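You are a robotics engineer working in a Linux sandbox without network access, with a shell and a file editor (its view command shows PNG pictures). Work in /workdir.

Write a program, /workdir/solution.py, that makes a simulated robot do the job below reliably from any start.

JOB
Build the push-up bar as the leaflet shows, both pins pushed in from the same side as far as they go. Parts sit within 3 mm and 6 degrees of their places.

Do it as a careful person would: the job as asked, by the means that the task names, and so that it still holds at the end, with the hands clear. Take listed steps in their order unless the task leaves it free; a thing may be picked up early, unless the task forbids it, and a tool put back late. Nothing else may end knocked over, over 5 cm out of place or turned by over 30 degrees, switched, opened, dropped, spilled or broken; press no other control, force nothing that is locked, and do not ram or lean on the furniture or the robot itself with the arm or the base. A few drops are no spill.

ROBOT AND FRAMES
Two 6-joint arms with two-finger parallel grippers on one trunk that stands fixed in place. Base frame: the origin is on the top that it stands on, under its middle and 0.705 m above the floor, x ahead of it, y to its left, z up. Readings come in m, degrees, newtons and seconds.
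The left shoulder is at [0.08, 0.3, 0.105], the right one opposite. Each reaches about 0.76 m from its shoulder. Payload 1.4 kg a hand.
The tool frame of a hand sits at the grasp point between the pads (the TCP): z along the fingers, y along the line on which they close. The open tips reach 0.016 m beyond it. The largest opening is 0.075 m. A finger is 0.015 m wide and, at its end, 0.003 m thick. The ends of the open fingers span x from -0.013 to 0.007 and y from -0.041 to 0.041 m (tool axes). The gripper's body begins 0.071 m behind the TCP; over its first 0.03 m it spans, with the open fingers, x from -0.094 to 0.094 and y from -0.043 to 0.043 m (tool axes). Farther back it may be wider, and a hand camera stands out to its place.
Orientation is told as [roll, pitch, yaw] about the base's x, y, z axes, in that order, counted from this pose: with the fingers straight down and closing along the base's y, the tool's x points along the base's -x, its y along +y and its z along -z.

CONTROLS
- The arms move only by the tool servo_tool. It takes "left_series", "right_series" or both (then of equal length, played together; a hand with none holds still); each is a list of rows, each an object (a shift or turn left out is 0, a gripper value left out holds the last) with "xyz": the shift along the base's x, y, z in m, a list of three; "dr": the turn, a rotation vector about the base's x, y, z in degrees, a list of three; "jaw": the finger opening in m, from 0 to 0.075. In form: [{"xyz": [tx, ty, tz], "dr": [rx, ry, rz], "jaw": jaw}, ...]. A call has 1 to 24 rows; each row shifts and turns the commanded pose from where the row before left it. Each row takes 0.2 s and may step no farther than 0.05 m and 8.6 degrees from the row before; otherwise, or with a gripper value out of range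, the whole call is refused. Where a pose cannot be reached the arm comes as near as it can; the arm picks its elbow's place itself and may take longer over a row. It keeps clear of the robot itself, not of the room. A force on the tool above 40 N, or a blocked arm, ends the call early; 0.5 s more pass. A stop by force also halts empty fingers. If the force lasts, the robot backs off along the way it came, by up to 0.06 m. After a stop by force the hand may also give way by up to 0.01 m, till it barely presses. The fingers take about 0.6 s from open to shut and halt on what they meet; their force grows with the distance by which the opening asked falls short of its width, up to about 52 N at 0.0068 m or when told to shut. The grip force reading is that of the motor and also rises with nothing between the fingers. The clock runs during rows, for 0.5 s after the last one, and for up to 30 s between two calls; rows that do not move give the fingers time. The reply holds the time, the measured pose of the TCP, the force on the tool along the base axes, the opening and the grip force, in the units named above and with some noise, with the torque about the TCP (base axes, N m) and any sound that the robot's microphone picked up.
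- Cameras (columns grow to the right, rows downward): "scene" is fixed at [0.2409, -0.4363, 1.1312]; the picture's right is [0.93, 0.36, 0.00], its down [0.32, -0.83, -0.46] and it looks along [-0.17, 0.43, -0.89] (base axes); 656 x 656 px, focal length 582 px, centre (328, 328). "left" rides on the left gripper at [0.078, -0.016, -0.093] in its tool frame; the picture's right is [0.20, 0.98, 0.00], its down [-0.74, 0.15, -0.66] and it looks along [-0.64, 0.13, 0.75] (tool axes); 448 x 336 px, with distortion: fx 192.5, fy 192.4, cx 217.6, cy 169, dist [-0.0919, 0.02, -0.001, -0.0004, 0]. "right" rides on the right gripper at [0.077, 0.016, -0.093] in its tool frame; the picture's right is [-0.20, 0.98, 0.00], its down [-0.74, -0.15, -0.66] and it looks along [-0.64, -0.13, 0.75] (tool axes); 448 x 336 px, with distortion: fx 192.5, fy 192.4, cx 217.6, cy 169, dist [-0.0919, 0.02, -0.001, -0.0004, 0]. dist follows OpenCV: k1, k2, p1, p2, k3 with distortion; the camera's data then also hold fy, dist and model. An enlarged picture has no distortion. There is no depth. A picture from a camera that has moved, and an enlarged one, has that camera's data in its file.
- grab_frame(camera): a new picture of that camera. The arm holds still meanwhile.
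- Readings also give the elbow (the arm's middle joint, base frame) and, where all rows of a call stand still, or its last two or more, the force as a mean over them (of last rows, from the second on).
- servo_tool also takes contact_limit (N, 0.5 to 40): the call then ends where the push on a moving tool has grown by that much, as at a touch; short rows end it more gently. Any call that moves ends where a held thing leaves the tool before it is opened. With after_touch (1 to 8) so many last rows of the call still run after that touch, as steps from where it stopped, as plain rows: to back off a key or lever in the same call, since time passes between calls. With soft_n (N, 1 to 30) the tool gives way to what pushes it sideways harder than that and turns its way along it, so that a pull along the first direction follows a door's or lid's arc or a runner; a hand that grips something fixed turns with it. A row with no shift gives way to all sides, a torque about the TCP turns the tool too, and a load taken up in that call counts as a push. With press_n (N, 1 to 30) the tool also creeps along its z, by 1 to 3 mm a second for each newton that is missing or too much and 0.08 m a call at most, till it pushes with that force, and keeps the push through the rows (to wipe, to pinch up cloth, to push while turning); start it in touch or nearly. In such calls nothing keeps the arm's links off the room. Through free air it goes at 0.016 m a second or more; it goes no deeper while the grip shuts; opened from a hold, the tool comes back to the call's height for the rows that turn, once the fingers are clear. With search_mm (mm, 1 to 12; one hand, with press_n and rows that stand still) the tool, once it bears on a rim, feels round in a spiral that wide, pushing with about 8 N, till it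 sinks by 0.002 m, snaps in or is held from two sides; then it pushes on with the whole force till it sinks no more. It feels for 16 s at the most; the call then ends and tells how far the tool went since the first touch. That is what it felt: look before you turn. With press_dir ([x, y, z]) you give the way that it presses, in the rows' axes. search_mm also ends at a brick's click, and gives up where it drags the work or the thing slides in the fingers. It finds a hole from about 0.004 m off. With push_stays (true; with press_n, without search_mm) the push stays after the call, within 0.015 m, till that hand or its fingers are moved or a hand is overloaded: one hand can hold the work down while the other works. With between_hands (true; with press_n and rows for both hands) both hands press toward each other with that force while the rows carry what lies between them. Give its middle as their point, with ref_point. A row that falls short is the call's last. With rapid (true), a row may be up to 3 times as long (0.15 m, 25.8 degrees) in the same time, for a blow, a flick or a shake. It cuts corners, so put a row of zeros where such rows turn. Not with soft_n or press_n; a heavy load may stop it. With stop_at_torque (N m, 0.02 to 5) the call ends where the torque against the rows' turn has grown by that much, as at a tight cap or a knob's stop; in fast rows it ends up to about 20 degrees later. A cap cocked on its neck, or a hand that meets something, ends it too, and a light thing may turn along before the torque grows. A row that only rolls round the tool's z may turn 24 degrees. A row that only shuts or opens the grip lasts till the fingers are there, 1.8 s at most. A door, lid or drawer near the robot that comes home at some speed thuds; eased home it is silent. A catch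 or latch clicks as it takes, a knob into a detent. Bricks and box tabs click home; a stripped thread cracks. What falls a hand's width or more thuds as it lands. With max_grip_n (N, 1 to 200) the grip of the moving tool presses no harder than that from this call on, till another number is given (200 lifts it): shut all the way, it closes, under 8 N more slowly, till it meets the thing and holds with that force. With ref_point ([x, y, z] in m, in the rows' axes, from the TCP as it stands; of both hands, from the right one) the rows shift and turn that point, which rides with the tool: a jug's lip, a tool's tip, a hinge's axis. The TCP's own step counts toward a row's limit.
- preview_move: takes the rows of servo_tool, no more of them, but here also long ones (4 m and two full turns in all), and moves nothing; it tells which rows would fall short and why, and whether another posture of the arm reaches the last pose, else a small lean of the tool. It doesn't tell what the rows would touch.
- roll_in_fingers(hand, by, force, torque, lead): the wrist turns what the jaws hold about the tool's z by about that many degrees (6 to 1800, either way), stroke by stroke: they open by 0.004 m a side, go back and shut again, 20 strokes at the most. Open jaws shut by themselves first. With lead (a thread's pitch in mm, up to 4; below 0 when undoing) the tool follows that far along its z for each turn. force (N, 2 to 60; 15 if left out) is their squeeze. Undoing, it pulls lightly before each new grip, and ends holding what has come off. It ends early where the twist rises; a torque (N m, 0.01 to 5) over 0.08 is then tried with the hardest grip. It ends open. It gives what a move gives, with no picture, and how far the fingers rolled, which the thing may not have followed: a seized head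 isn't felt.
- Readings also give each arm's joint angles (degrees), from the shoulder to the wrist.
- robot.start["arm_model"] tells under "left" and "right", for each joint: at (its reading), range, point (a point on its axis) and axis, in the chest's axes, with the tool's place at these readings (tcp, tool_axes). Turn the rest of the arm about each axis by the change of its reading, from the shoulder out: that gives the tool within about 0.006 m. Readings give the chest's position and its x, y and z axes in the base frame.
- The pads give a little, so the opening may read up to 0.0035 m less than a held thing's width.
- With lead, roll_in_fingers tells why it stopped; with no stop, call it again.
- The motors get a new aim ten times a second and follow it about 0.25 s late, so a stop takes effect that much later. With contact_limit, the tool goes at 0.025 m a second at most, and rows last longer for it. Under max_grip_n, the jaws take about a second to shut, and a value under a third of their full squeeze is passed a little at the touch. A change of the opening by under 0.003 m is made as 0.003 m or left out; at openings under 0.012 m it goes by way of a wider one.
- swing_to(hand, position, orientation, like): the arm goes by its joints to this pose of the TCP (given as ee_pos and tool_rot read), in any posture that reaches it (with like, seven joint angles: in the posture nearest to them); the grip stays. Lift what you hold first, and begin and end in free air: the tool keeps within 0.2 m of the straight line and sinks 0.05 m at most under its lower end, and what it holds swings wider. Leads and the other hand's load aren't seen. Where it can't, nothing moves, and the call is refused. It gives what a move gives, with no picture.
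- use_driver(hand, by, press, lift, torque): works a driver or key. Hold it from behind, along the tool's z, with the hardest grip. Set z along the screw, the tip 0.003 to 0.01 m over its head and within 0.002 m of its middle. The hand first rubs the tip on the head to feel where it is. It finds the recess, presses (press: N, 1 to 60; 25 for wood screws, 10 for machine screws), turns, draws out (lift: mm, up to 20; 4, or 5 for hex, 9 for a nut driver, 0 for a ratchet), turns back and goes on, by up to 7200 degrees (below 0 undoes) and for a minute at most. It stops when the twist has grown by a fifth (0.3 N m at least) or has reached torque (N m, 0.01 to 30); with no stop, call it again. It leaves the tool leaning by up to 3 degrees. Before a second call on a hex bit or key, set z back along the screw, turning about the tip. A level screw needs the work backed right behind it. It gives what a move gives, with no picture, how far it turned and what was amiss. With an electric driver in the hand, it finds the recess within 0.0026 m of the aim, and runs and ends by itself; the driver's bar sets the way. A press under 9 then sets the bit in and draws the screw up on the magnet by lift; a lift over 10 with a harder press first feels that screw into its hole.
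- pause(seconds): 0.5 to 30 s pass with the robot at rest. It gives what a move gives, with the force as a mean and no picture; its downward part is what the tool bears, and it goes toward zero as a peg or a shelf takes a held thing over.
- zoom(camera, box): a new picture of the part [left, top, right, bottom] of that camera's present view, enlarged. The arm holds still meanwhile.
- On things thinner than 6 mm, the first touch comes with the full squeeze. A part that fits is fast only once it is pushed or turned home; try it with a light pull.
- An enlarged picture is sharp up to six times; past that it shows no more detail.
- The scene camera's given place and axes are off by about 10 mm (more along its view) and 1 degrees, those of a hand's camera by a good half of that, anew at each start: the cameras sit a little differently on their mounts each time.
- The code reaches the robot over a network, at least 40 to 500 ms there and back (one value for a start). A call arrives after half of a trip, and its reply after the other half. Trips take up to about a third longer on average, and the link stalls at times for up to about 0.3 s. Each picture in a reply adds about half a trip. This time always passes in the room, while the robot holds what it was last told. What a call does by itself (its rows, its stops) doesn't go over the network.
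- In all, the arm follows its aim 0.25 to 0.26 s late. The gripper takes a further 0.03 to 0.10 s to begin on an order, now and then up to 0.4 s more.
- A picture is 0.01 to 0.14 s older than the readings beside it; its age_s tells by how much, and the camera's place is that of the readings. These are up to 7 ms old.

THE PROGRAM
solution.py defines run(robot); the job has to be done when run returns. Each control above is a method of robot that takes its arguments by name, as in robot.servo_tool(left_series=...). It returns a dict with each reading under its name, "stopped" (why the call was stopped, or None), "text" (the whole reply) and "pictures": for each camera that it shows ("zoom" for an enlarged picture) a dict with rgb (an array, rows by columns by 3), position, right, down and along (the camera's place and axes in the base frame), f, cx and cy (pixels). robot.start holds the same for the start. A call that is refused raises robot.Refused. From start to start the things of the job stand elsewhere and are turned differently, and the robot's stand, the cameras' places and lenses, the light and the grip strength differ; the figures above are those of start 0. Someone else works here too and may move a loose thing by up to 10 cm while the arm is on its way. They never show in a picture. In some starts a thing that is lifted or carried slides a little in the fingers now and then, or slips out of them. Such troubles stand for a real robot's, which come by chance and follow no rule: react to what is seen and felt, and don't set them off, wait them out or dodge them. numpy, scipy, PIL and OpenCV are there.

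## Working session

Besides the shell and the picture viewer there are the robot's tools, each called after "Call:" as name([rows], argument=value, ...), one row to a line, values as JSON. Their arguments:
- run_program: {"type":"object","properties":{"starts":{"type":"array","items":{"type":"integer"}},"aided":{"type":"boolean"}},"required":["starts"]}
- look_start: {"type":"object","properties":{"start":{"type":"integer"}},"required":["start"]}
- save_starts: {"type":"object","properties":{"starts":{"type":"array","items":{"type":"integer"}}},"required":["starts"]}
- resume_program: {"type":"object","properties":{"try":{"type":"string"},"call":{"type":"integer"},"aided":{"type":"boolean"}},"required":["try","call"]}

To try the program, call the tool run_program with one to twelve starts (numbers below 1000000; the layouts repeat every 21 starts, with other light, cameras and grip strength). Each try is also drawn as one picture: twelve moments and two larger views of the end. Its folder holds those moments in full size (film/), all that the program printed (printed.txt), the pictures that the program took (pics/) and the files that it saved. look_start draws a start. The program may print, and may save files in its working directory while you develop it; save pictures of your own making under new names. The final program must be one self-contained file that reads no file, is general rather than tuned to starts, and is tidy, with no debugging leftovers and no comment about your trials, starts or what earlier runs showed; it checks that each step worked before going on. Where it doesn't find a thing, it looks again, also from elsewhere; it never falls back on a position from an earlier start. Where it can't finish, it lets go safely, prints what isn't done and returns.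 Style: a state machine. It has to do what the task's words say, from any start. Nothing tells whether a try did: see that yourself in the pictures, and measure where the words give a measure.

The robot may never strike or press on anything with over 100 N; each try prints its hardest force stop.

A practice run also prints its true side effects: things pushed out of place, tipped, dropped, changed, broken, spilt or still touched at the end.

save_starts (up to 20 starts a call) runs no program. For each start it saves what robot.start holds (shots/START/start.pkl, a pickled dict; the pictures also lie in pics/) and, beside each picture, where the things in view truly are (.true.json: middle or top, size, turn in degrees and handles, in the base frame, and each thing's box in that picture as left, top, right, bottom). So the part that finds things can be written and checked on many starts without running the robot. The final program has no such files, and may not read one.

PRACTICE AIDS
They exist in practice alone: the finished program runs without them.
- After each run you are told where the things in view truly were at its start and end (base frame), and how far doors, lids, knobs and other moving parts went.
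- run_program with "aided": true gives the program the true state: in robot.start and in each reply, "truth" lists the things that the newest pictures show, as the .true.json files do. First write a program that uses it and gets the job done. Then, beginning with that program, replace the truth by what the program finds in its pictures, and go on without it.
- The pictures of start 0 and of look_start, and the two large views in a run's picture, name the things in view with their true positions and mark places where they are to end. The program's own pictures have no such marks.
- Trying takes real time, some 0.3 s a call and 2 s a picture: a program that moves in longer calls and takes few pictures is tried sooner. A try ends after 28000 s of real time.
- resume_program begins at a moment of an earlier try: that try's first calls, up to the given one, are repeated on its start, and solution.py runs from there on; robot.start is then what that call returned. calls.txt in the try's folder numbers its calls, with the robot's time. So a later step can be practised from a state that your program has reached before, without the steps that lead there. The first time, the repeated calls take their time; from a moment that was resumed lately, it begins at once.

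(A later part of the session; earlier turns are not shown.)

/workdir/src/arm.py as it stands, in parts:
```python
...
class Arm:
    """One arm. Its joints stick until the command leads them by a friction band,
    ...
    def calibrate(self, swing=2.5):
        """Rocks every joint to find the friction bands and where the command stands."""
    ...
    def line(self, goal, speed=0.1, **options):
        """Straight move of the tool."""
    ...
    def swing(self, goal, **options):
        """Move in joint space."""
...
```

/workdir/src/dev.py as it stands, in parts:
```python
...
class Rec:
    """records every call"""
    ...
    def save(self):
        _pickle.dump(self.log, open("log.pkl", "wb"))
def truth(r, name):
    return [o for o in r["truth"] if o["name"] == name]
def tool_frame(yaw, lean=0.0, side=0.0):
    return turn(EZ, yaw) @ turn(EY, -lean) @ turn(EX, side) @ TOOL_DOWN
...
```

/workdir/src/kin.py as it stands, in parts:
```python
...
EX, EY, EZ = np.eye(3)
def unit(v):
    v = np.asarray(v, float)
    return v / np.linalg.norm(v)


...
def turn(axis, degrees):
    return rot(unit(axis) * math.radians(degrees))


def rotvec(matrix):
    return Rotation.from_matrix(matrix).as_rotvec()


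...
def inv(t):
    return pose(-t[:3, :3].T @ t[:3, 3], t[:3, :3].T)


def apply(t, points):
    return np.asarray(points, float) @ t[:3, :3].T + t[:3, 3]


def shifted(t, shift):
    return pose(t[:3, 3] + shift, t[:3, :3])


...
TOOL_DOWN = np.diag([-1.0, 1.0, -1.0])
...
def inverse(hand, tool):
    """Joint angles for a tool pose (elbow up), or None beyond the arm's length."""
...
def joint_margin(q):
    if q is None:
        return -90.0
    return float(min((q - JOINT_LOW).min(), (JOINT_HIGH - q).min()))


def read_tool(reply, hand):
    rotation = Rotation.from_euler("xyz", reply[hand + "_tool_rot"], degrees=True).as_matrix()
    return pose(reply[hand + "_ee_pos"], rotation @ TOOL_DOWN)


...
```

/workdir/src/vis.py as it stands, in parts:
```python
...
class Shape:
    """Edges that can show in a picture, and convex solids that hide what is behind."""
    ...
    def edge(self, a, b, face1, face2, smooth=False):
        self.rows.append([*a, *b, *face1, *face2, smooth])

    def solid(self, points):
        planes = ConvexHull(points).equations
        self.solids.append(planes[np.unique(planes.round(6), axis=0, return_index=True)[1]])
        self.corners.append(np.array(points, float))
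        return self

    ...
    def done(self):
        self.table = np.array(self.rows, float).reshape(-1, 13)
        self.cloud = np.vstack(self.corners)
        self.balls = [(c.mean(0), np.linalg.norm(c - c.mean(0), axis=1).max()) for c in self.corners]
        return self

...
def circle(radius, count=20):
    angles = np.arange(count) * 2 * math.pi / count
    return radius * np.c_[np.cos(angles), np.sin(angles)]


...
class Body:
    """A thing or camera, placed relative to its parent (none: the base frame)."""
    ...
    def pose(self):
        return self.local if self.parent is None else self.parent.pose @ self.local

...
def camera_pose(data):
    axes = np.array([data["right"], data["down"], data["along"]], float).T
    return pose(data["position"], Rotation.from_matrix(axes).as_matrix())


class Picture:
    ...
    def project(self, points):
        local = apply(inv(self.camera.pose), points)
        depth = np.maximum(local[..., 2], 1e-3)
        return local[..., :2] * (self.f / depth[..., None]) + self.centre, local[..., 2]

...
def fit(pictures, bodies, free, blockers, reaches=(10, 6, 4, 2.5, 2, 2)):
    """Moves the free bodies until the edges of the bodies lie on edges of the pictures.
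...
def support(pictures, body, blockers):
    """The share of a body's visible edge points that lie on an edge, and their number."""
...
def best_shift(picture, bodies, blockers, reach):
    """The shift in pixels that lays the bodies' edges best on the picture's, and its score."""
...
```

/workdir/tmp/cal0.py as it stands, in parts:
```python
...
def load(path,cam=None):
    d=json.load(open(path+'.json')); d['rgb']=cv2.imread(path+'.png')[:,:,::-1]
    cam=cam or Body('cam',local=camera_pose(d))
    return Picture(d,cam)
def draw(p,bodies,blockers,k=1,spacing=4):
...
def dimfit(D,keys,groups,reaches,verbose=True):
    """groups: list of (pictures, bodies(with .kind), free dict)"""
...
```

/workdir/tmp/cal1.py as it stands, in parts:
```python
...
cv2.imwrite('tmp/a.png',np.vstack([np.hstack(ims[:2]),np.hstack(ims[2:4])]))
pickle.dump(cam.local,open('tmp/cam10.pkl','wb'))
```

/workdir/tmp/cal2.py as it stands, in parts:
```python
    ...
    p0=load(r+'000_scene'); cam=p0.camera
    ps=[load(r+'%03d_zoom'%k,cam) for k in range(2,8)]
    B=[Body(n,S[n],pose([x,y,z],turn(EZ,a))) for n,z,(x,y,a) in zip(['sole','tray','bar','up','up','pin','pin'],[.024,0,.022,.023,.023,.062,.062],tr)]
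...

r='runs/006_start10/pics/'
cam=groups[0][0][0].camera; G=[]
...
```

View /workdir/tmp/a.png

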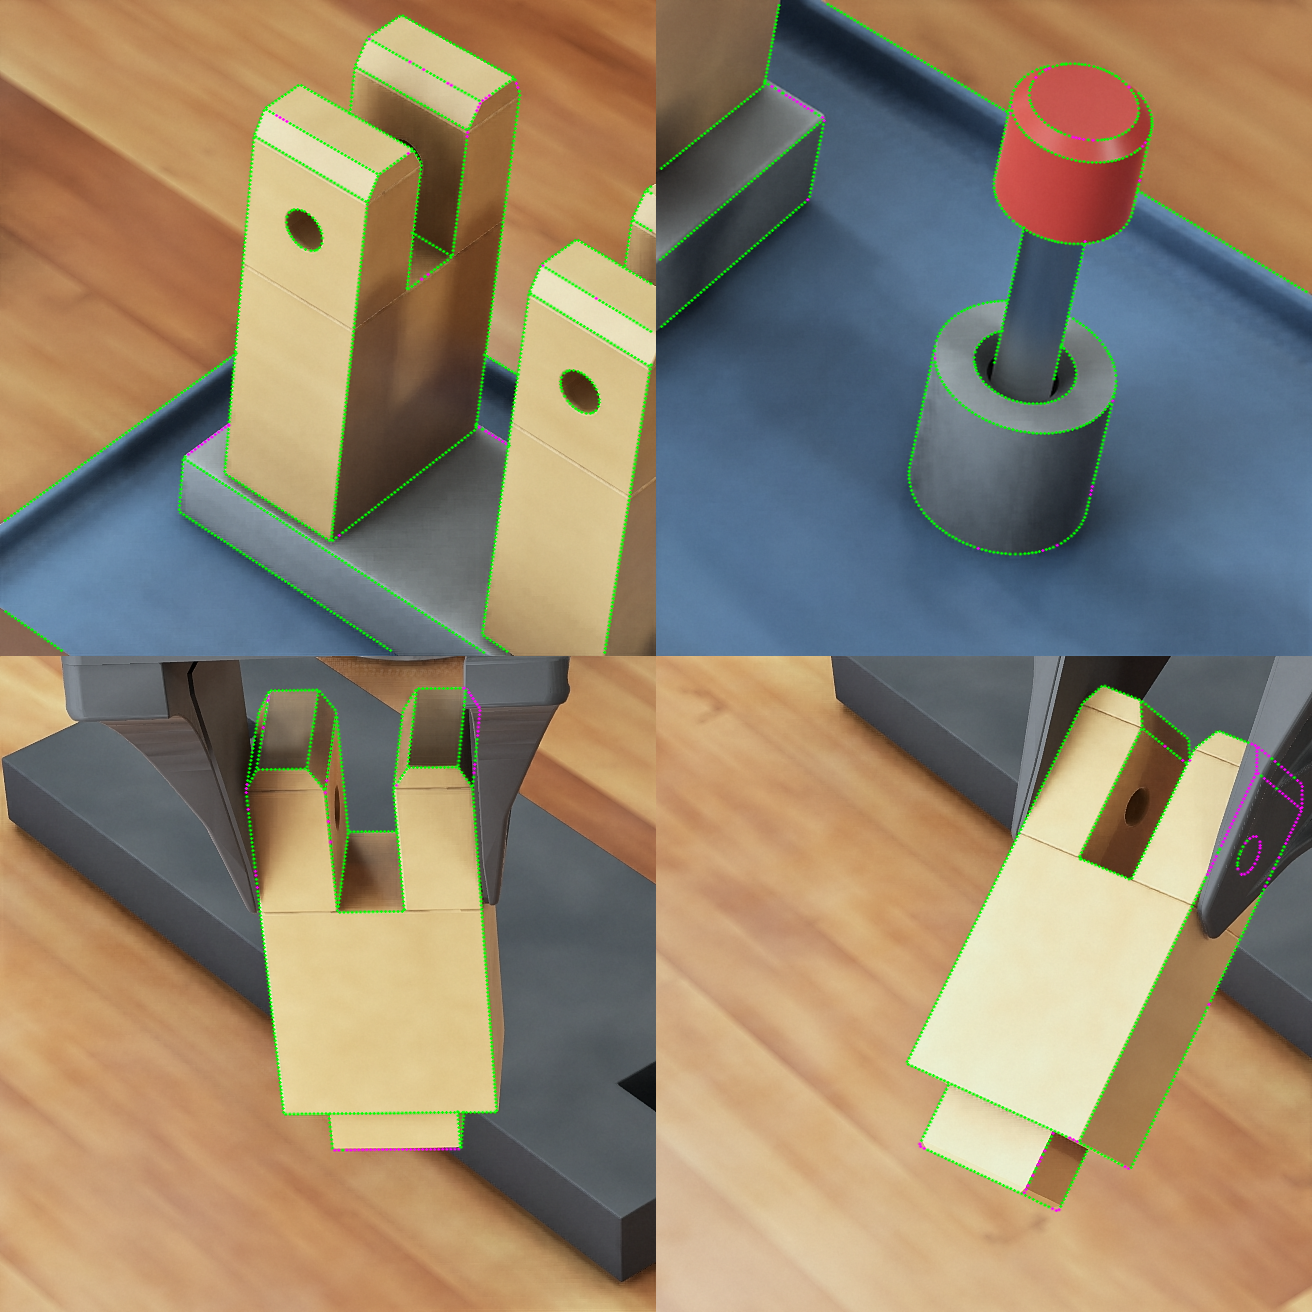

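```bash
cd /workdir; cat >> tmp/cal0.py <<'E'
def undist(d,k=1.0):
    K=np.array([[d['f'],0,d['cx']-.5],[0,d['fy'],d['cy']-.5],[0,0,1]]); h,w=d['rgb'].shape[:2]
    f=d['f']*k*.92; N=np.array([[f,0,w*k/2-.5],[0,f,h*k/2-.5],[0,0,1]])
    m=cv2.initUndistortRectifyMap(K,np.array(d['dist']),None,N,(int(w*k),int(h*k)),cv2.CV_32FC1)
    return dict(d,rgb=cv2.remap(d['rgb'],m[0],m[1],cv2.INTER_CUBIC),f=f,cx=w*k/2,cy=h*k/2)
E
cat > tmp/fing0.py <<'E'
exec(open('tmp/cal0.py').read())
out=[]
for h in('left','right'):
    ims=[];Cs=[]
    for i in range(20):
        s=pickle.load(open(f'shots/{i}/start.pkl','rb')); d=undist(s['pictures'][h],2)
        ims.append(d['rgb']); Cs.append(inv(read_tool(s,h))@camera_pose(d))
    C=pose(np.mean([c[:3,3] for c in Cs],0),Rotation.from_matrix([c[:3,:3] for c in Cs]).mean().as_matrix()); print(h,C[:3,3],rotvec(C[:3,:3]),np.std([c[:3,3] for c in Cs],0))
    im=np.median(ims,0).astype(np.uint8); im=(255*(im/255)**.6).astype(np.uint8)
    p=Picture(dict(d,rgb=im),Body('c',local=C)); im=im[:,:,::-1].copy()
    for y in(-.0375,.0375):
        for x in np.arange(-.09,.031,.01):
            for z in np.arange(-.06,.021,.01):
                u,v=p.project(np.array([[x,y,z]]))[0][0]
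                cv2.circle(im,(int(u),int(v)),2 if abs(x)>1e-6 else 3,(0,255,0) if abs(x)>1e-6 and abs(z)>1e-6 else (0,0,255),-1)
    out.append(im[220:,60:860])
cv2.imwrite('tmp/a.png',np.vstack(out))
E
python3 tmp/fing0.py
```

```text
left [ 0.0775 -0.0161 -0.0933] [-0.5993 -0.4877  1.3038] [0.0003 0.0003 0.0004]
right [ 0.0773  0.016  -0.0939] [-0.5145 -0.6323  1.6898] [0.0005 0.0006 0.0002]
```

View /workdir/tmp/a.png

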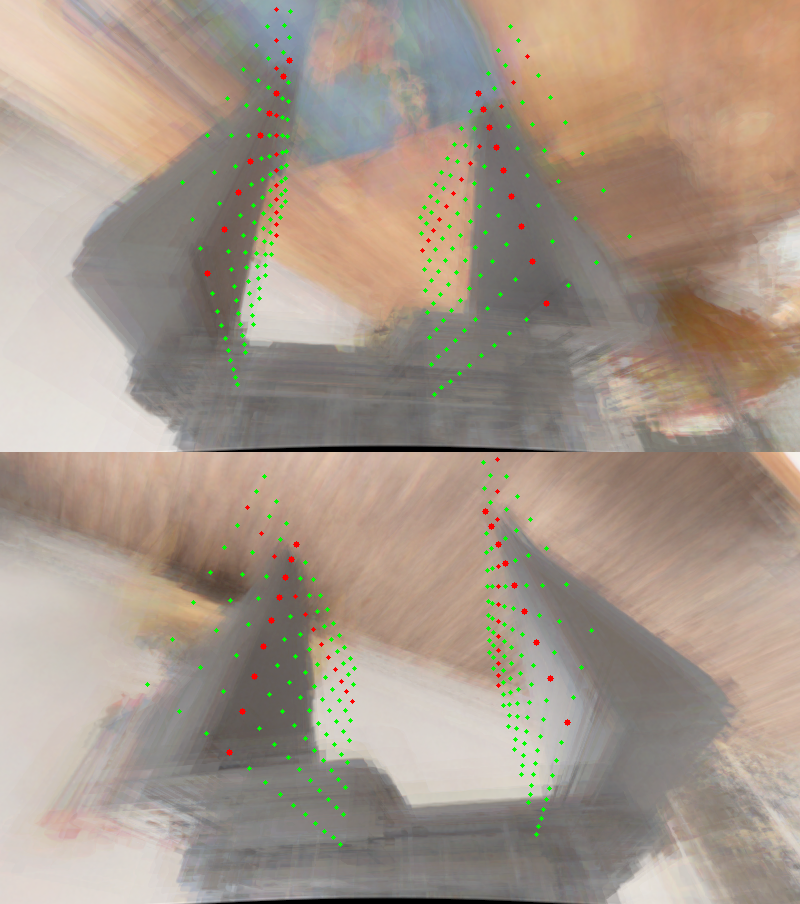

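```bash
cd /workdir; cat > tmp/fing1.py <<'E'
exec(open('tmp/cal0.py').read())
ZS=None
def shapes(D):
    s=Shape()
    for e in(-1,1):
        w=.0375+D['w']
        secs=[np.array([[D['f%d'%k],e*w,z],[D['f%d'%k]-D['s%d'%k],e*(w+D['t%d'%k]),z],[D['b%d'%k],e*(w+D['u%d'%k]),z],[D['b%d'%k],e*w,z]]) for k,z in enumerate((D['z0'],0.0,-.02,-.04))]
        for k in range(3):
            a,b=secs[k],secs[k+1]; c=(a.mean(0)+b.mean(0))/2; ns=[]
            for i in range(4):
                j=(i+1)%4; n=unit(np.cross(a[j]-b[i],b[j]-a[i])); ns.append(n*np.sign(n@((a[i]+a[j]+b[i]+b[j])/4-c)))
            for i in range(4):
                s.edge(a[i],b[i],ns[i-1],ns[i],True)
                if k==0: s.edge(a[i],a[(i+1)%4],ns[i],EZ,True)
            s.solid(np.vstack([a,b]))
    return {'fing':s.done()}
D=dict(w=0,z0=.016,f0=.003,f1=.008,f2=.014,f3=.018,b0=-.008,b1=-.017,b2=-.029,b3=-.048,t0=.003,t1=.006,t2=.012,t3=.021,u0=.003,u1=.006,u2=.011,u3=.015,s0=0,s1=0,s2=0,s3=0)
S=shapes(D); G=[]; NOM={}
for h in('left','right'):
    for i in range(20):
        s=pickle.load(open(f'shots/{i}/start.pkl','rb')); d=undist(s['pictures'][h],1.5)
        C=inv(read_tool(s,h))@camera_pose(d); cam=Body('c',local=C.copy()); p=Picture(d,cam); b=Body('fing',S['fing']); bl=[(b,-.0005)]
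        sh,sc=best_shift(p,[b],bl,22)
        cam.local=cam.local@pose([-sh[0]/p.f*.115,-sh[1]/p.f*.115,0])
        fit([p],[b],{cam:[.004]*3+[.008]*3},bl,(8,6,4,3))
        G.append(([p],[b],{cam:[.002]*3+[.003]*3},[],C,h))
r='runs/006_start10/pics/'; cam=Body('c',local=pickle.load(open('tmp/cam10.pkl','rb'))); H=[]
for k,(yaw,lean) in zip((12,19,26),((0,0),(90,0),(45,45))):
    ps=[load(r+'%03d_zoom'%j,cam) for j in (k,k+1)]
    b=Body('fing',S['fing'],pose([.33,-.1,.14],turn(EZ,yaw)@turn(EY,-lean)@TOOL_DOWN)); bl=[(b,-.0005)]
    if k>12:
        sh,sc=best_shift(ps[0],[b],bl,30); b.local=shifted(b.local,cam.local[:3,:2]@sh/ps[0].f*1.0)
        fit(ps,[b],{b:[.003]*3+[.03]*3},bl,(15,10,8,6)); H.append((ps,[b],{b:[.001]*3+[.01]*3}))
keys=[k for k in D if k not in('z0','w') and k[0]!='s']
for it in range(3):
    D=dimfit(D,keys,G+H,(5,4,3,3) if it<2 else (2,2,2))
    for h in('left','right'):
        off=np.array([np.r_[g[0][0].camera.local[:3,3]-g[4][:3,3],np.degrees(rotvec(g[0][0].camera.local[:3,:3]@g[4][:3,:3].T))/1000] for g in G if g[5]==h])*1000
        print(h,'mean',off.mean(0),'sd',off.std(0))
print(np.round([support(g[0],g[1][0],[(g[1][0],-.0005)])[0] for g in G],2))
print({k:round(v,4) for k,v in D.items()})
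ims=[cv2.resize(draw(g[0][j],g[1],[(g[1][0],-.0005)]),(672,504 if j==0 else 672))[:504] for g,j in((G[0],0),(G[25],0),(H[0],1),(H[1],1))]
cv2.imwrite('tmp/a.png',np.vstack([np.hstack(ims[:2]),np.hstack(ims[2:4])]))
E
time python3 tmp/fing1.py
```

```text
f0=3.53(0.32) f1=8.10(0.32) f2=14.90(0.31) f3=18.68(0.35) b0=-6.98(0.34) b1=-17.98(0.31) b2=-30.74(0.31) b3=-45.27(0.34) t0=2.83(0.18) t1=6.26(0.17) t2=11.14(0.18) t3=20.08(0.31) u0=3.53(0.20) u1=5.52(0.20) u2=10.02(0.24) u3=17.04(0.42)
left mean [ 2.7836 -0.7972  2.0569  0.3575  0.0283 -0.2367] sd [3.1127 3.2274 2.7986 0.1784 0.069  0.1401]
right mean [ 0.3167 -1.7617  0.3654 -0.165   0.0088  0.1041] sd [2.8564 3.2402 2.9402 0.1521 0.1243 0.1007]
f0=4.21(0.31) f1=8.71(0.32) f2=15.73(0.31) f3=19.71(0.33) b0=-6.15(0.33) b1=-18.37(0.31) b2=-31.51(0.31) b3=-44.88(0.33) t0=2.74(0.17) t1=5.79(0.17) t2=10.47(0.17) t3=18.71(0.27) u0=3.40(0.18) u1=4.99(0.19) u2=9.24(0.23) u3=16.91(0.41)
left mean [ 2.746  -0.7296  2.5817  0.5795  0.0536 -0.3703] sd [2.9884 3.2331 2.913  0.3058 0.1255 0.2408]
right mean [ 0.265  -1.837   1.1951 -0.3298  0.001   0.1893] sd [2.8373 3.2148 3.3043 0.2807 0.2094 0.181 ]
f0=4.29(0.32) f1=8.81(0.33) f2=15.85(0.31) f3=19.98(0.34) b0=-5.96(0.34) b1=-18.46(0.31) b2=-31.64(0.31) b3=-44.82(0.33) t0=2.70(0.19) t1=5.69(0.18) t2=10.36(0.19) t3=18.38(0.28) u0=3.46(0.18) u1=4.94(0.19) u2=9.13(0.22) u3=16.72(0.41)
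left mean [ 2.6895 -0.7145  2.7311  0.6484  0.0658 -0.4073] sd [2.9299 3.2282 3.0165 0.3382 0.1472 0.2716]
right mean [ 0.2697 -1.857   1.3045 -0.3827 -0.0088  0.2094] sd [2.8503 3.2188 3.3213 0.3168 0.2291 0.2073]
[0.63 0.66 0.7  0.72 0.67 0.5  0.57 0.6  0.67 0.68 0.45 0.67 0.6  0.53 0.4  0.47 0.35 0.65 0.41 0.43 0.7  0.45 0.66 0.59 0.54 0.75 0.71 0.75 0.61 0.42 0.52 0.6  0.56 0.65 0.69 0.74 0.7  0.67 0.73
 0.69]
{'w': 0, 'z0': 0.016, 'f0': np.float64(0.0043), 'f1': np.float64(0.0088), 'f2': np.float64(0.0159), 'f3': np.float64(0.02), 'b0': np.float64(-0.006), 'b1': np.float64(-0.0185), 'b2': np.float64(-0.0316), 'b3': np.float64(-0.0448), 't0': np.float64(0.0027), 't1': np.float64(0.0057), 't2': np.float64(0.0104), 't3': np.float64(0.0184), 'u0': np.float64(0.0035), 'u1': np.float64(0.0049), 'u2': np.float64(0.0091), 'u3': np.float64(0.0167), 's0': 0, 's1': 0, 's2': 0, 's3': 0}
real	0m3.231s
user	0m4.447s
sys	0m0.343s
```

View /workdir/tmp/a.png

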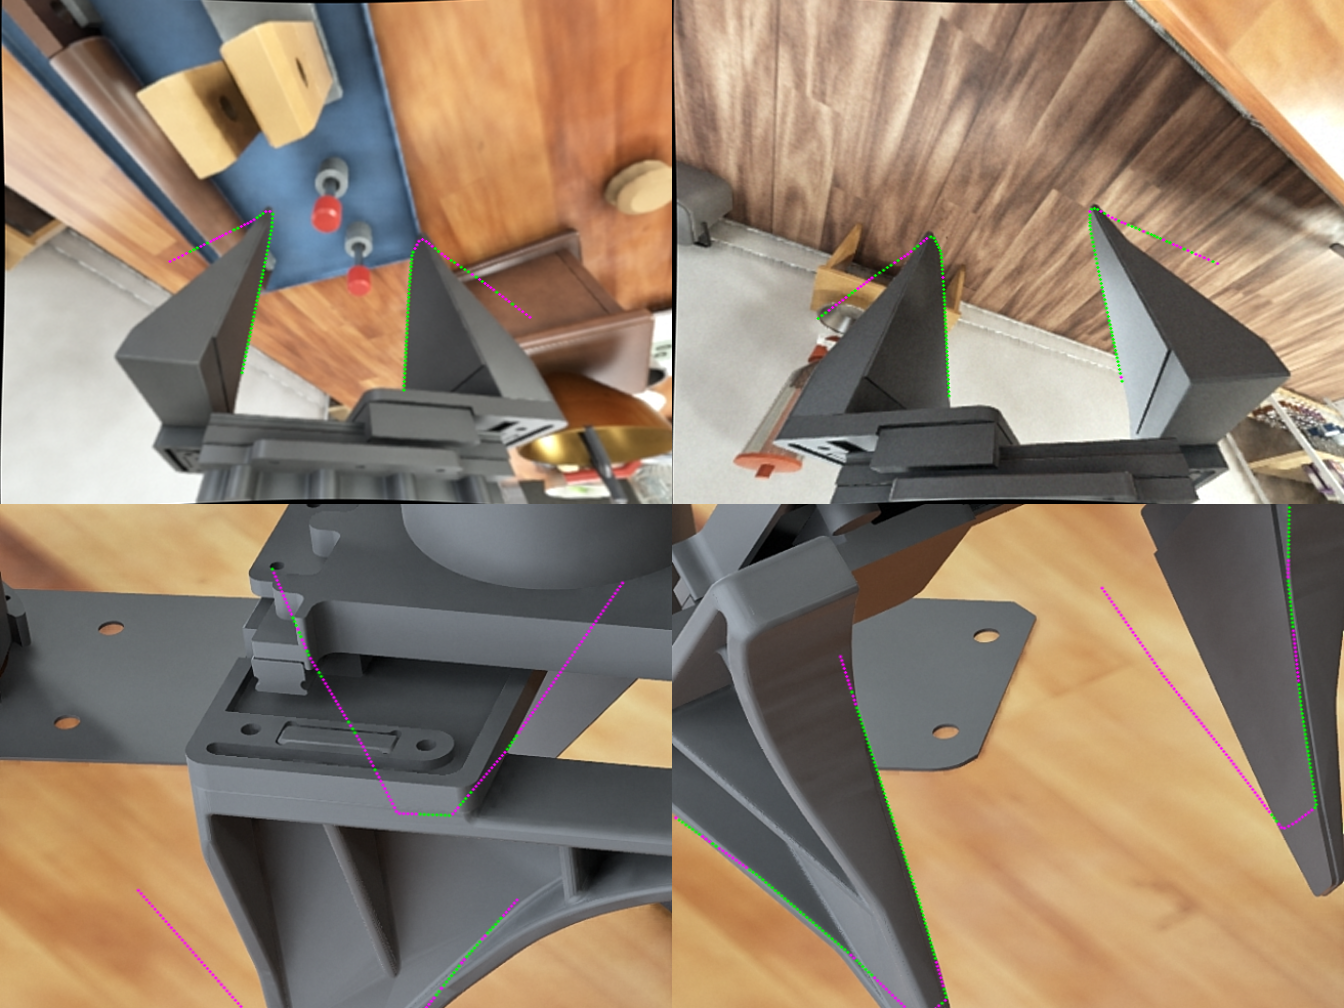

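```bash
cd /workdir; sed -i 's/f0=.003,f1=.008,f2=.014,f3=.018/f0=.004,f1=.005,f2=.0065,f3=.008/; s/sh,sc=best_shift(ps\[0\],\[b\],bl,30); b.local=.*/pass/; s/(15,10,8,6)); H/(20,15,15,10,8,6)); H/' tmp/fing1.py; python3 tmp/fing1.py | tail -6
```

```text
f0=5.67(0.31) f1=6.76(0.31) f2=8.50(0.31) f3=8.86(0.32) b0=-4.73(0.34) b1=-18.37(0.31) b2=-31.61(0.31) b3=-45.29(0.32) t0=2.89(0.10) t1=4.66(0.11) t2=8.68(0.14) t3=16.80(0.17) u0=2.61(0.27) u1=5.96(0.13) u2=11.81(0.22) u3=27.47(0.53)
left mean [ 1.7682 -1.8185  1.1353  0.2487 -0.0371 -0.4975] sd [3.275  2.8854 3.4348 0.3825 0.2796 0.234 ]
right mean [ 0.13   -1.4778  1.3559 -0.2169 -0.0645  0.2194] sd [3.3281 3.3245 2.9206 0.3339 0.2298 0.2407]
[0.89 0.9  0.91 0.89 0.87 0.98 0.93 0.96 0.96 0.94 0.56 0.92 0.92 0.48 0.94 0.79 0.37 0.94 0.57 0.95 0.94 0.93 0.94 0.65 0.94 0.72 0.93 0.93 0.88 0.73 0.91 0.61 0.8  0.9  0.88 0.89 0.97 0.97 0.89
 0.82]
{'w': 0, 'z0': 0.016, 'f0': np.float64(0.0057), 'f1': np.float64(0.0068), 'f2': np.float64(0.0085), 'f3': np.float64(0.0089), 'b0': np.float64(-0.0047), 'b1': np.float64(-0.0184), 'b2': np.float64(-0.0316), 'b3': np.float64(-0.0453), 't0': np.float64(0.0029), 't1': np.float64(0.0047), 't2': np.float64(0.0087), 't3': np.float64(0.0168), 'u0': np.float64(0.0026), 'u1': np.float64(0.006), 'u2': np.float64(0.0118), 'u3': np.float64(0.0275), 's0': 0, 's1': 0, 's2': 0, 's3': 0}
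```

View /workdir/tmp/a.png

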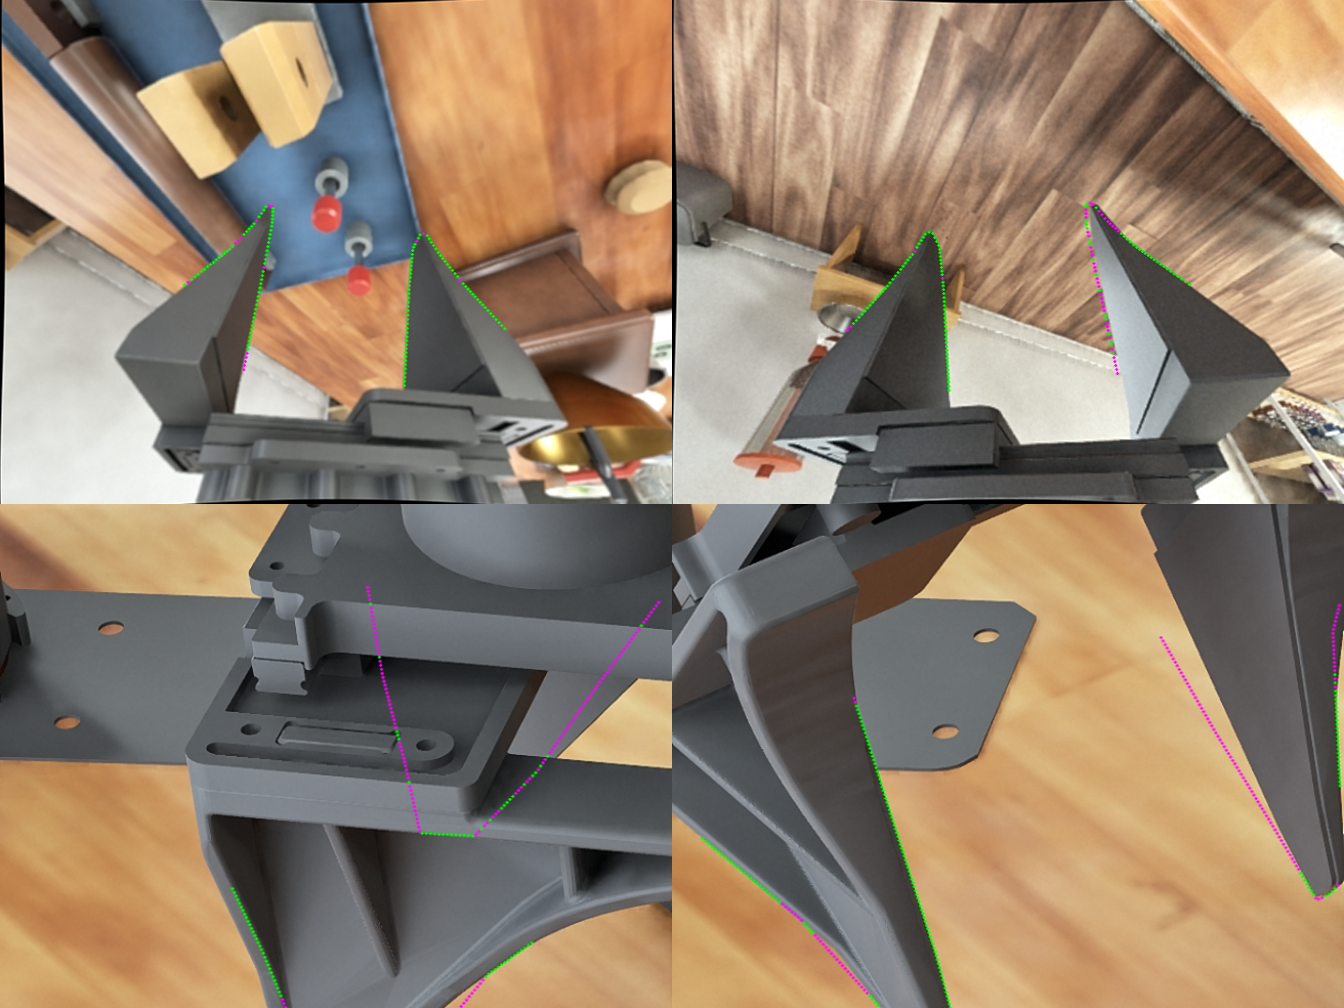

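```bash
cd /workdir; cat > src/e3.py <<'E'

def run(robot):
    robot = Rec(robot)
    try: go(robot)
    finally: robot.save()
def zoom_at(robot, cam, p, P, half):
    d=np.array(P)-p['position']; z=d@p['along']; u=p['cx']+p['f']*(d@p['right'])/z; v=p['cy']+p['f']*(d@p['down'])/z; h=half*p['f']/z
    H,W=p['rgb'].shape[:2]; hv=h*H/W
    return robot.zoom(camera=cam, box=[int(max(0,u-h)),int(max(0,v-hv)),int(min(W,u+h)),int(min(H,v+hv))])
def go(robot):
    s = robot.start; sc=s['pictures']['scene']
    L=Arm(robot,'left'); R=Arm(robot,'right')
    L.line(pose(L.tool[:3,3]+[0.01,0,0.06], tool_frame(0,12)))
    L.calibrate(); R.calibrate()
    so=truth(s,'bar sole')[0]; tr=truth(s,'bar tray')[0]
    S=pose(so['centre'][:2]+[0],turn(EZ,so['yaw'])); Tr=pose(tr['centre'][:2]+[0],turn(EZ,tr['yaw']))
    def visit(a,T):
        if joint_margin(inverse(a.hand,T))<4: print('skip',inverse(a.hand,T)); return
        a.swing(T); robot.zoom(camera=a.hand,box=[0,0,448,336])
    for p,yaw,lean in (((-.105,.055,.19),0,20),((-.035,.055,.19),0,25),((0.04,.055,.2),-40,30),((0.0,-.05,.18),-50,25),((0.0,-.05,.18),-90,25),((-0.03,-.05,.16),0,15),((-.1,0,.2),-60,15)):
        visit(L,pose(apply(Tr,p),tool_frame(tr['yaw']+yaw,lean)))
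    for p,yaw,lean in (((.105,0,.15),0,10),((.105,0,.15),-45,15),((.105,-.05,.14),-90,15),((.105,0,.15),-180,20),((0,0,.15),-180,20),((0,0,.13),-180,20),((0,0,.11),-180,20),((-.07,0,.14),-180,30),((-.06,-0.08,.13),-90,25),((0,-0.08,.13),-90,20),((0,-0.06,.13),-90,20),((0,-0.04,.13),-90,20)):
        visit(L,pose(apply(S,p),tool_frame(so['yaw']+yaw,lean)))
    L.swing(pose([.4,.15,.22],tool_frame(-20,25)));L.swing(pose([.2,.5,.26],tool_frame(50,30)))
    zoom_at(robot,'scene',sc,so['centre'],0.17); zoom_at(robot,'scene',sc,tr['centre'],0.2)
    for p,yaw,lean in (((0,-.1,.14),45,20),((0.1,-.1,.12),90,5),((0.1,-.08,.12),90,5),((0.1,-.06,.12),90,5),((0.05,0,.15),0,20),((-0.05,-.08,.12),90,0),((0,-.05,.15),60,35),((0.1,-.05,.15),20,35)):
        visit(R,pose(apply(S,p),tool_frame(so['yaw']+yaw,lean)))
E
cat src/kin.py src/arm.py src/dev.py src/e3.py > solution.py
```

```text
(no output)
```

Call:
run_program(starts=[2,3,14], aided=true)

```text
start 2: the program ran to its end; ended at 84 s after 49 calls; force stops 0; side effects: none; picture: runs/007_start2/film.png
truly, at the start (base frame, m): bar sole middle [0.24, 0.066, 0.012], turned 74.0 degrees; grip bar middle [0.518, 0.231, 0.022], turned 45.0 degrees; bar upright middle [0.366, 0.235, 0.063], turned 45.0 degrees; locking pin middle [0.469, 0.337, 0.041], turned 45.0 degrees; bar upright middle [0.416, 0.284, 0.063], turned 45.0 degrees; locking pin middle [0.515, 0.383, 0.041], turned 45.0 degrees; bar tray middle [0.479, 0.27, 0.014], turned 45.0 degrees; coffee pad middle [0.442, 0.583, 0.018], turned 135.0 degrees; coffee pad middle [0.442, 0.583, 0.006], turned 135.0 degrees; coffee mill middle [0.587, 0.573, 0.083], turned 45.0 degrees; coffee mill drawer middle [0.603, 0.557, 0.032], slid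 to 0.0 (shut 0.0, open 0.075); coffee mill crank middle [0.634, 0.62, 0.198], turned to 0.0 degrees (shut 0.0, open 360.0); coffee carafe middle [0.406, 0.693, 0.058], turned -55.0 degrees
truly, at the end (base frame, m): bar sole middle [0.24, 0.066, 0.012], turned 74.0 degrees; grip bar middle [0.518, 0.231, 0.022], turned 45.0 degrees; bar upright middle [0.366, 0.235, 0.063], turned 45.0 degrees; locking pin middle [0.469, 0.337, 0.041], turned 45.0 degrees; bar upright middle [0.416, 0.284, 0.063], turned 45.0 degrees; locking pin middle [0.515, 0.383, 0.041], turned 45.0 degrees; bar tray middle [0.479, 0.27, 0.014], turned 45.0 degrees; coffee dripper middle [0.404, 0.696, 0.159], turned -55.0 degrees; coffee pad middle [0.442, 0.583, 0.018], turned 135.0 degrees; coffee carafe middle [0.406, 0.693, 0.058], turned -55.0 degrees; coffee pad middle [0.442, 0.583, 0.006], turned 135.0 degrees; coffee mill middle [0.587, 0.573, 0.083], turned 45.0 degrees
truly, parts that move: coffee mill drawer slides from 0 (shut) to 75 (open) mm: 0 at the start, 0 to 0 on the way, 0 at the end; coffee mill crank turns from 0 (shut) to 360 (open) degrees: 0 at the start, 0 to 0 on the way, 0 at the end
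calib left [ 0.0214 -0.273  -0.0631 -0.1439 -0.0981  0.0486] [0.3745 1.4682 0.9524 1.2392 1.3346 0.8944]
calib right [ 0.0627 -0.3079 -0.1285 -0.1513  0.0203  0.105 ] [0.3708 1.55   0.9679 1.0525 1.0277 1.1873]
skip [ 11.3579  44.1609  33.5599  93.8356 102.4431  55.4358]
skip [ 29.2316  -5.1652 102.7064  84.7699  99.7319 103.4283]
skip [ 48.8773  37.2223  50.5581  85.165   71.2376 -68.9558]
skip None
skip None
skip None
skip [ 48.9852  32.0066  58.8396  85.6718  55.1516 -83.9216]

start 3: the program ran to its end; ended at 96 s after 53 calls; force stops 0; side effects: none; picture: runs/007_start3/film.png
truly, at the start (base frame, m): bar sole middle [0.211, -0.041, 0.012], turned 32.0 degrees; grip bar middle [0.455, 0.155, 0.022], turned 41.0 degrees; bar upright middle [0.304, 0.168, 0.063], turned 41.0 degrees; locking pin middle [0.413, 0.264, 0.041], turned 41.0 degrees; bar upright middle [0.356, 0.215, 0.063], turned 41.0 degrees; locking pin middle [0.461, 0.307, 0.041], turned 41.0 degrees; bar tray middle [0.419, 0.197, 0.014], turned 41.0 degrees; coffee pad middle [0.371, 0.513, 0.018], turned 135.0 degrees; coffee pad middle [0.371, 0.513, 0.006], turned 135.0 degrees; coffee mill middle [0.516, 0.502, 0.083], turned 45.0 degrees; coffee mill drawer middle [0.532, 0.486, 0.032], slid to 0.0 (shut 0.0, open 0.075); coffee mill crank middle [0.564, 0.549, 0.198], turned to 0.0 degrees (shut 0.0, open 360.0); coffee dripper middle [0.333, 0.626, 0.159], turned -55.0 degrees; coffee carafe middle [0.335, 0.623, 0.058], turned -55.0 degrees; cup of coffee beans middle [0.544, 0.629, 0.035], turned 135.0 degrees; mug middle [0.662, 0.583, 0.046], turned -75.0 degrees
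truly, at the end (base frame, m): bar sole middle [0.211, -0.041, 0.012], turned 32.0 degrees; grip bar middle [0.455, 0.155, 0.022], turned 41.0 degrees; bar upright middle [0.304, 0.168, 0.063], turned 41.0 degrees; locking pin middle [0.413, 0.264, 0.041], turned 41.0 degrees; bar upright middle [0.356, 0.215, 0.063], turned 41.0 degrees; locking pin middle [0.461, 0.307, 0.041], turned 41.0 degrees; coffee dripper middle [0.333, 0.626, 0.159], turned -55.0 degrees; bar tray middle [0.419, 0.197, 0.014], turned 41.0 degrees; coffee carafe middle [0.335, 0.623, 0.058], turned -55.0 degrees; coffee pad middle [0.371, 0.513, 0.018], turned 135.0 degrees; coffee pad middle [0.371, 0.513, 0.006], turned 135.0 degrees; coffee mill crank middle [0.564, 0.549, 0.198], turned to 0.0 degrees (shut 0.0, open 360.0); coffee mill middle [0.516, 0.502, 0.083], turned 45.0 degrees; coffee mill drawer middle [0.532, 0.486, 0.032], slid to 0.0 (shut 0.0, open 0.075)
truly, parts that move: coffee mill drawer slides from 0 (shut) to 75 (open) mm: 0 at the start, 0 to 0 on the way, 0 at the end; coffee mill crank turns from 0 (shut) to 360 (open) degrees: 0 at the start, 0 to 0 on the way, 0 at the end
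calib left [-0.0758 -0.1766 -0.2727 -0.0038 -0.0144  0.0426] [0.3824 1.1496 1.1496 1.3465 1.0582 1.0867]
calib right [ 0.0998 -0.2519 -0.0817 -0.0584  0.115   0.092 ] [0.3133 1.5333 0.7581 1.3829 1.2317 1.0948]
skip [ 31.2098  -0.1004  88.7463  85.0086 109.0059  71.1466]
skip [ 23.5533  30.0066  57.2107  86.2152 103.5156  63.7742]
skip [47.7408 23.503  69.2459 85.4523 99.8385 79.5859]
skip [  47.5867   25.4254   66.5229   91.8156   70.3431 -101.0656]
skip [ 63.7459  22.3434  70.9105  84.6593  70.1047 -83.8881]

start 14: the program ran to its end; ended at 85 s after 49 calls; force stops 0; side effects: none; picture: runs/007_start14/film.png
truly, at the start (base frame, m): bar sole middle [0.247, 0.038, 0.012], turned 24.0 degrees; grip bar middle [0.51, 0.231, 0.022], turned 41.0 degrees; bar upright middle [0.359, 0.246, 0.063], turned 41.0 degrees; locking pin middle [0.469, 0.341, 0.041], turned 41.0 degrees; bar upright middle [0.412, 0.292, 0.063], turned 41.0 degrees; locking pin middle [0.518, 0.383, 0.041], turned 41.0 degrees; bar tray middle [0.474, 0.273, 0.014], turned 41.0 degrees; coffee pad middle [0.442, 0.583, 0.018], turned 135.0 degrees; coffee pad middle [0.442, 0.583, 0.006], turned 135.0 degrees; coffee mill middle [0.587, 0.573, 0.083], turned 45.0 degrees; coffee mill crank middle [0.634, 0.62, 0.198], turned to 0.0 degrees (shut 0.0, open 360.0); coffee carafe middle [0.406, 0.693, 0.058], turned -55.0 degrees
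truly, at the end (base frame, m): bar sole middle [0.247, 0.038, 0.012], turned 24.0 degrees; grip bar middle [0.51, 0.231, 0.022], turned 41.0 degrees; bar upright middle [0.359, 0.246, 0.063], turned 41.0 degrees; locking pin middle [0.469, 0.341, 0.041], turned 41.0 degrees; bar upright middle [0.412, 0.292, 0.063], turned 41.0 degrees; locking pin middle [0.518, 0.383, 0.041], turned 41.0 degrees; bar tray middle [0.474, 0.273, 0.014], turned 41.0 degrees; coffee dripper middle [0.404, 0.696, 0.159], turned -55.0 degrees; coffee carafe middle [0.406, 0.693, 0.058], turned -55.0 degrees; coffee pad middle [0.442, 0.583, 0.018], turned 135.0 degrees; coffee pad middle [0.442, 0.583, 0.006], turned 135.0 degrees; coffee mill middle [0.587, 0.573, 0.083], turned 45.0 degrees
truly, parts that move: coffee mill crank turns from 0 (shut) to 360 (open) degrees: 0 at the start, 0 to 0 on the way, 0 at the end; coffee mill drawer slides from 0 (shut) to 75 (open) mm: 0 at the start, 0 to 0 on the way, 0 at the end
calib left [ 0.0031 -0.1269 -0.4149  0.0646  0.0635 -0.0633] [0.4541 1.4248 0.7821 1.5549 1.2449 0.8143]
calib right [-0.0983  0.0601 -0.6626  0.3165  0.0028  0.0913] [0.4029 1.318  1.2503 1.3009 1.2181 0.9081]
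skip [ 11.31    39.1284  42.4689  89.0991 101.8185  51.345 ]
skip [  35.6384   25.0191   67.3603   98.0447   72.8357 -121.9391]
skip [  51.8077   13.5564   82.621    88.922    70.6352 -105.0628]
skip [  51.8077   13.1372   87.7052   84.2569   70.6352 -105.0628]
skip [ 45.6491  40.4589  50.1265  87.566   85.3535 -68.2759]
skip [ 48.0321  43.292   45.2537  89.4136  85.4344 -65.8865]
skip [ 50.3301  46.9256  38.8108  92.0414  85.5199 -63.583 ]
```

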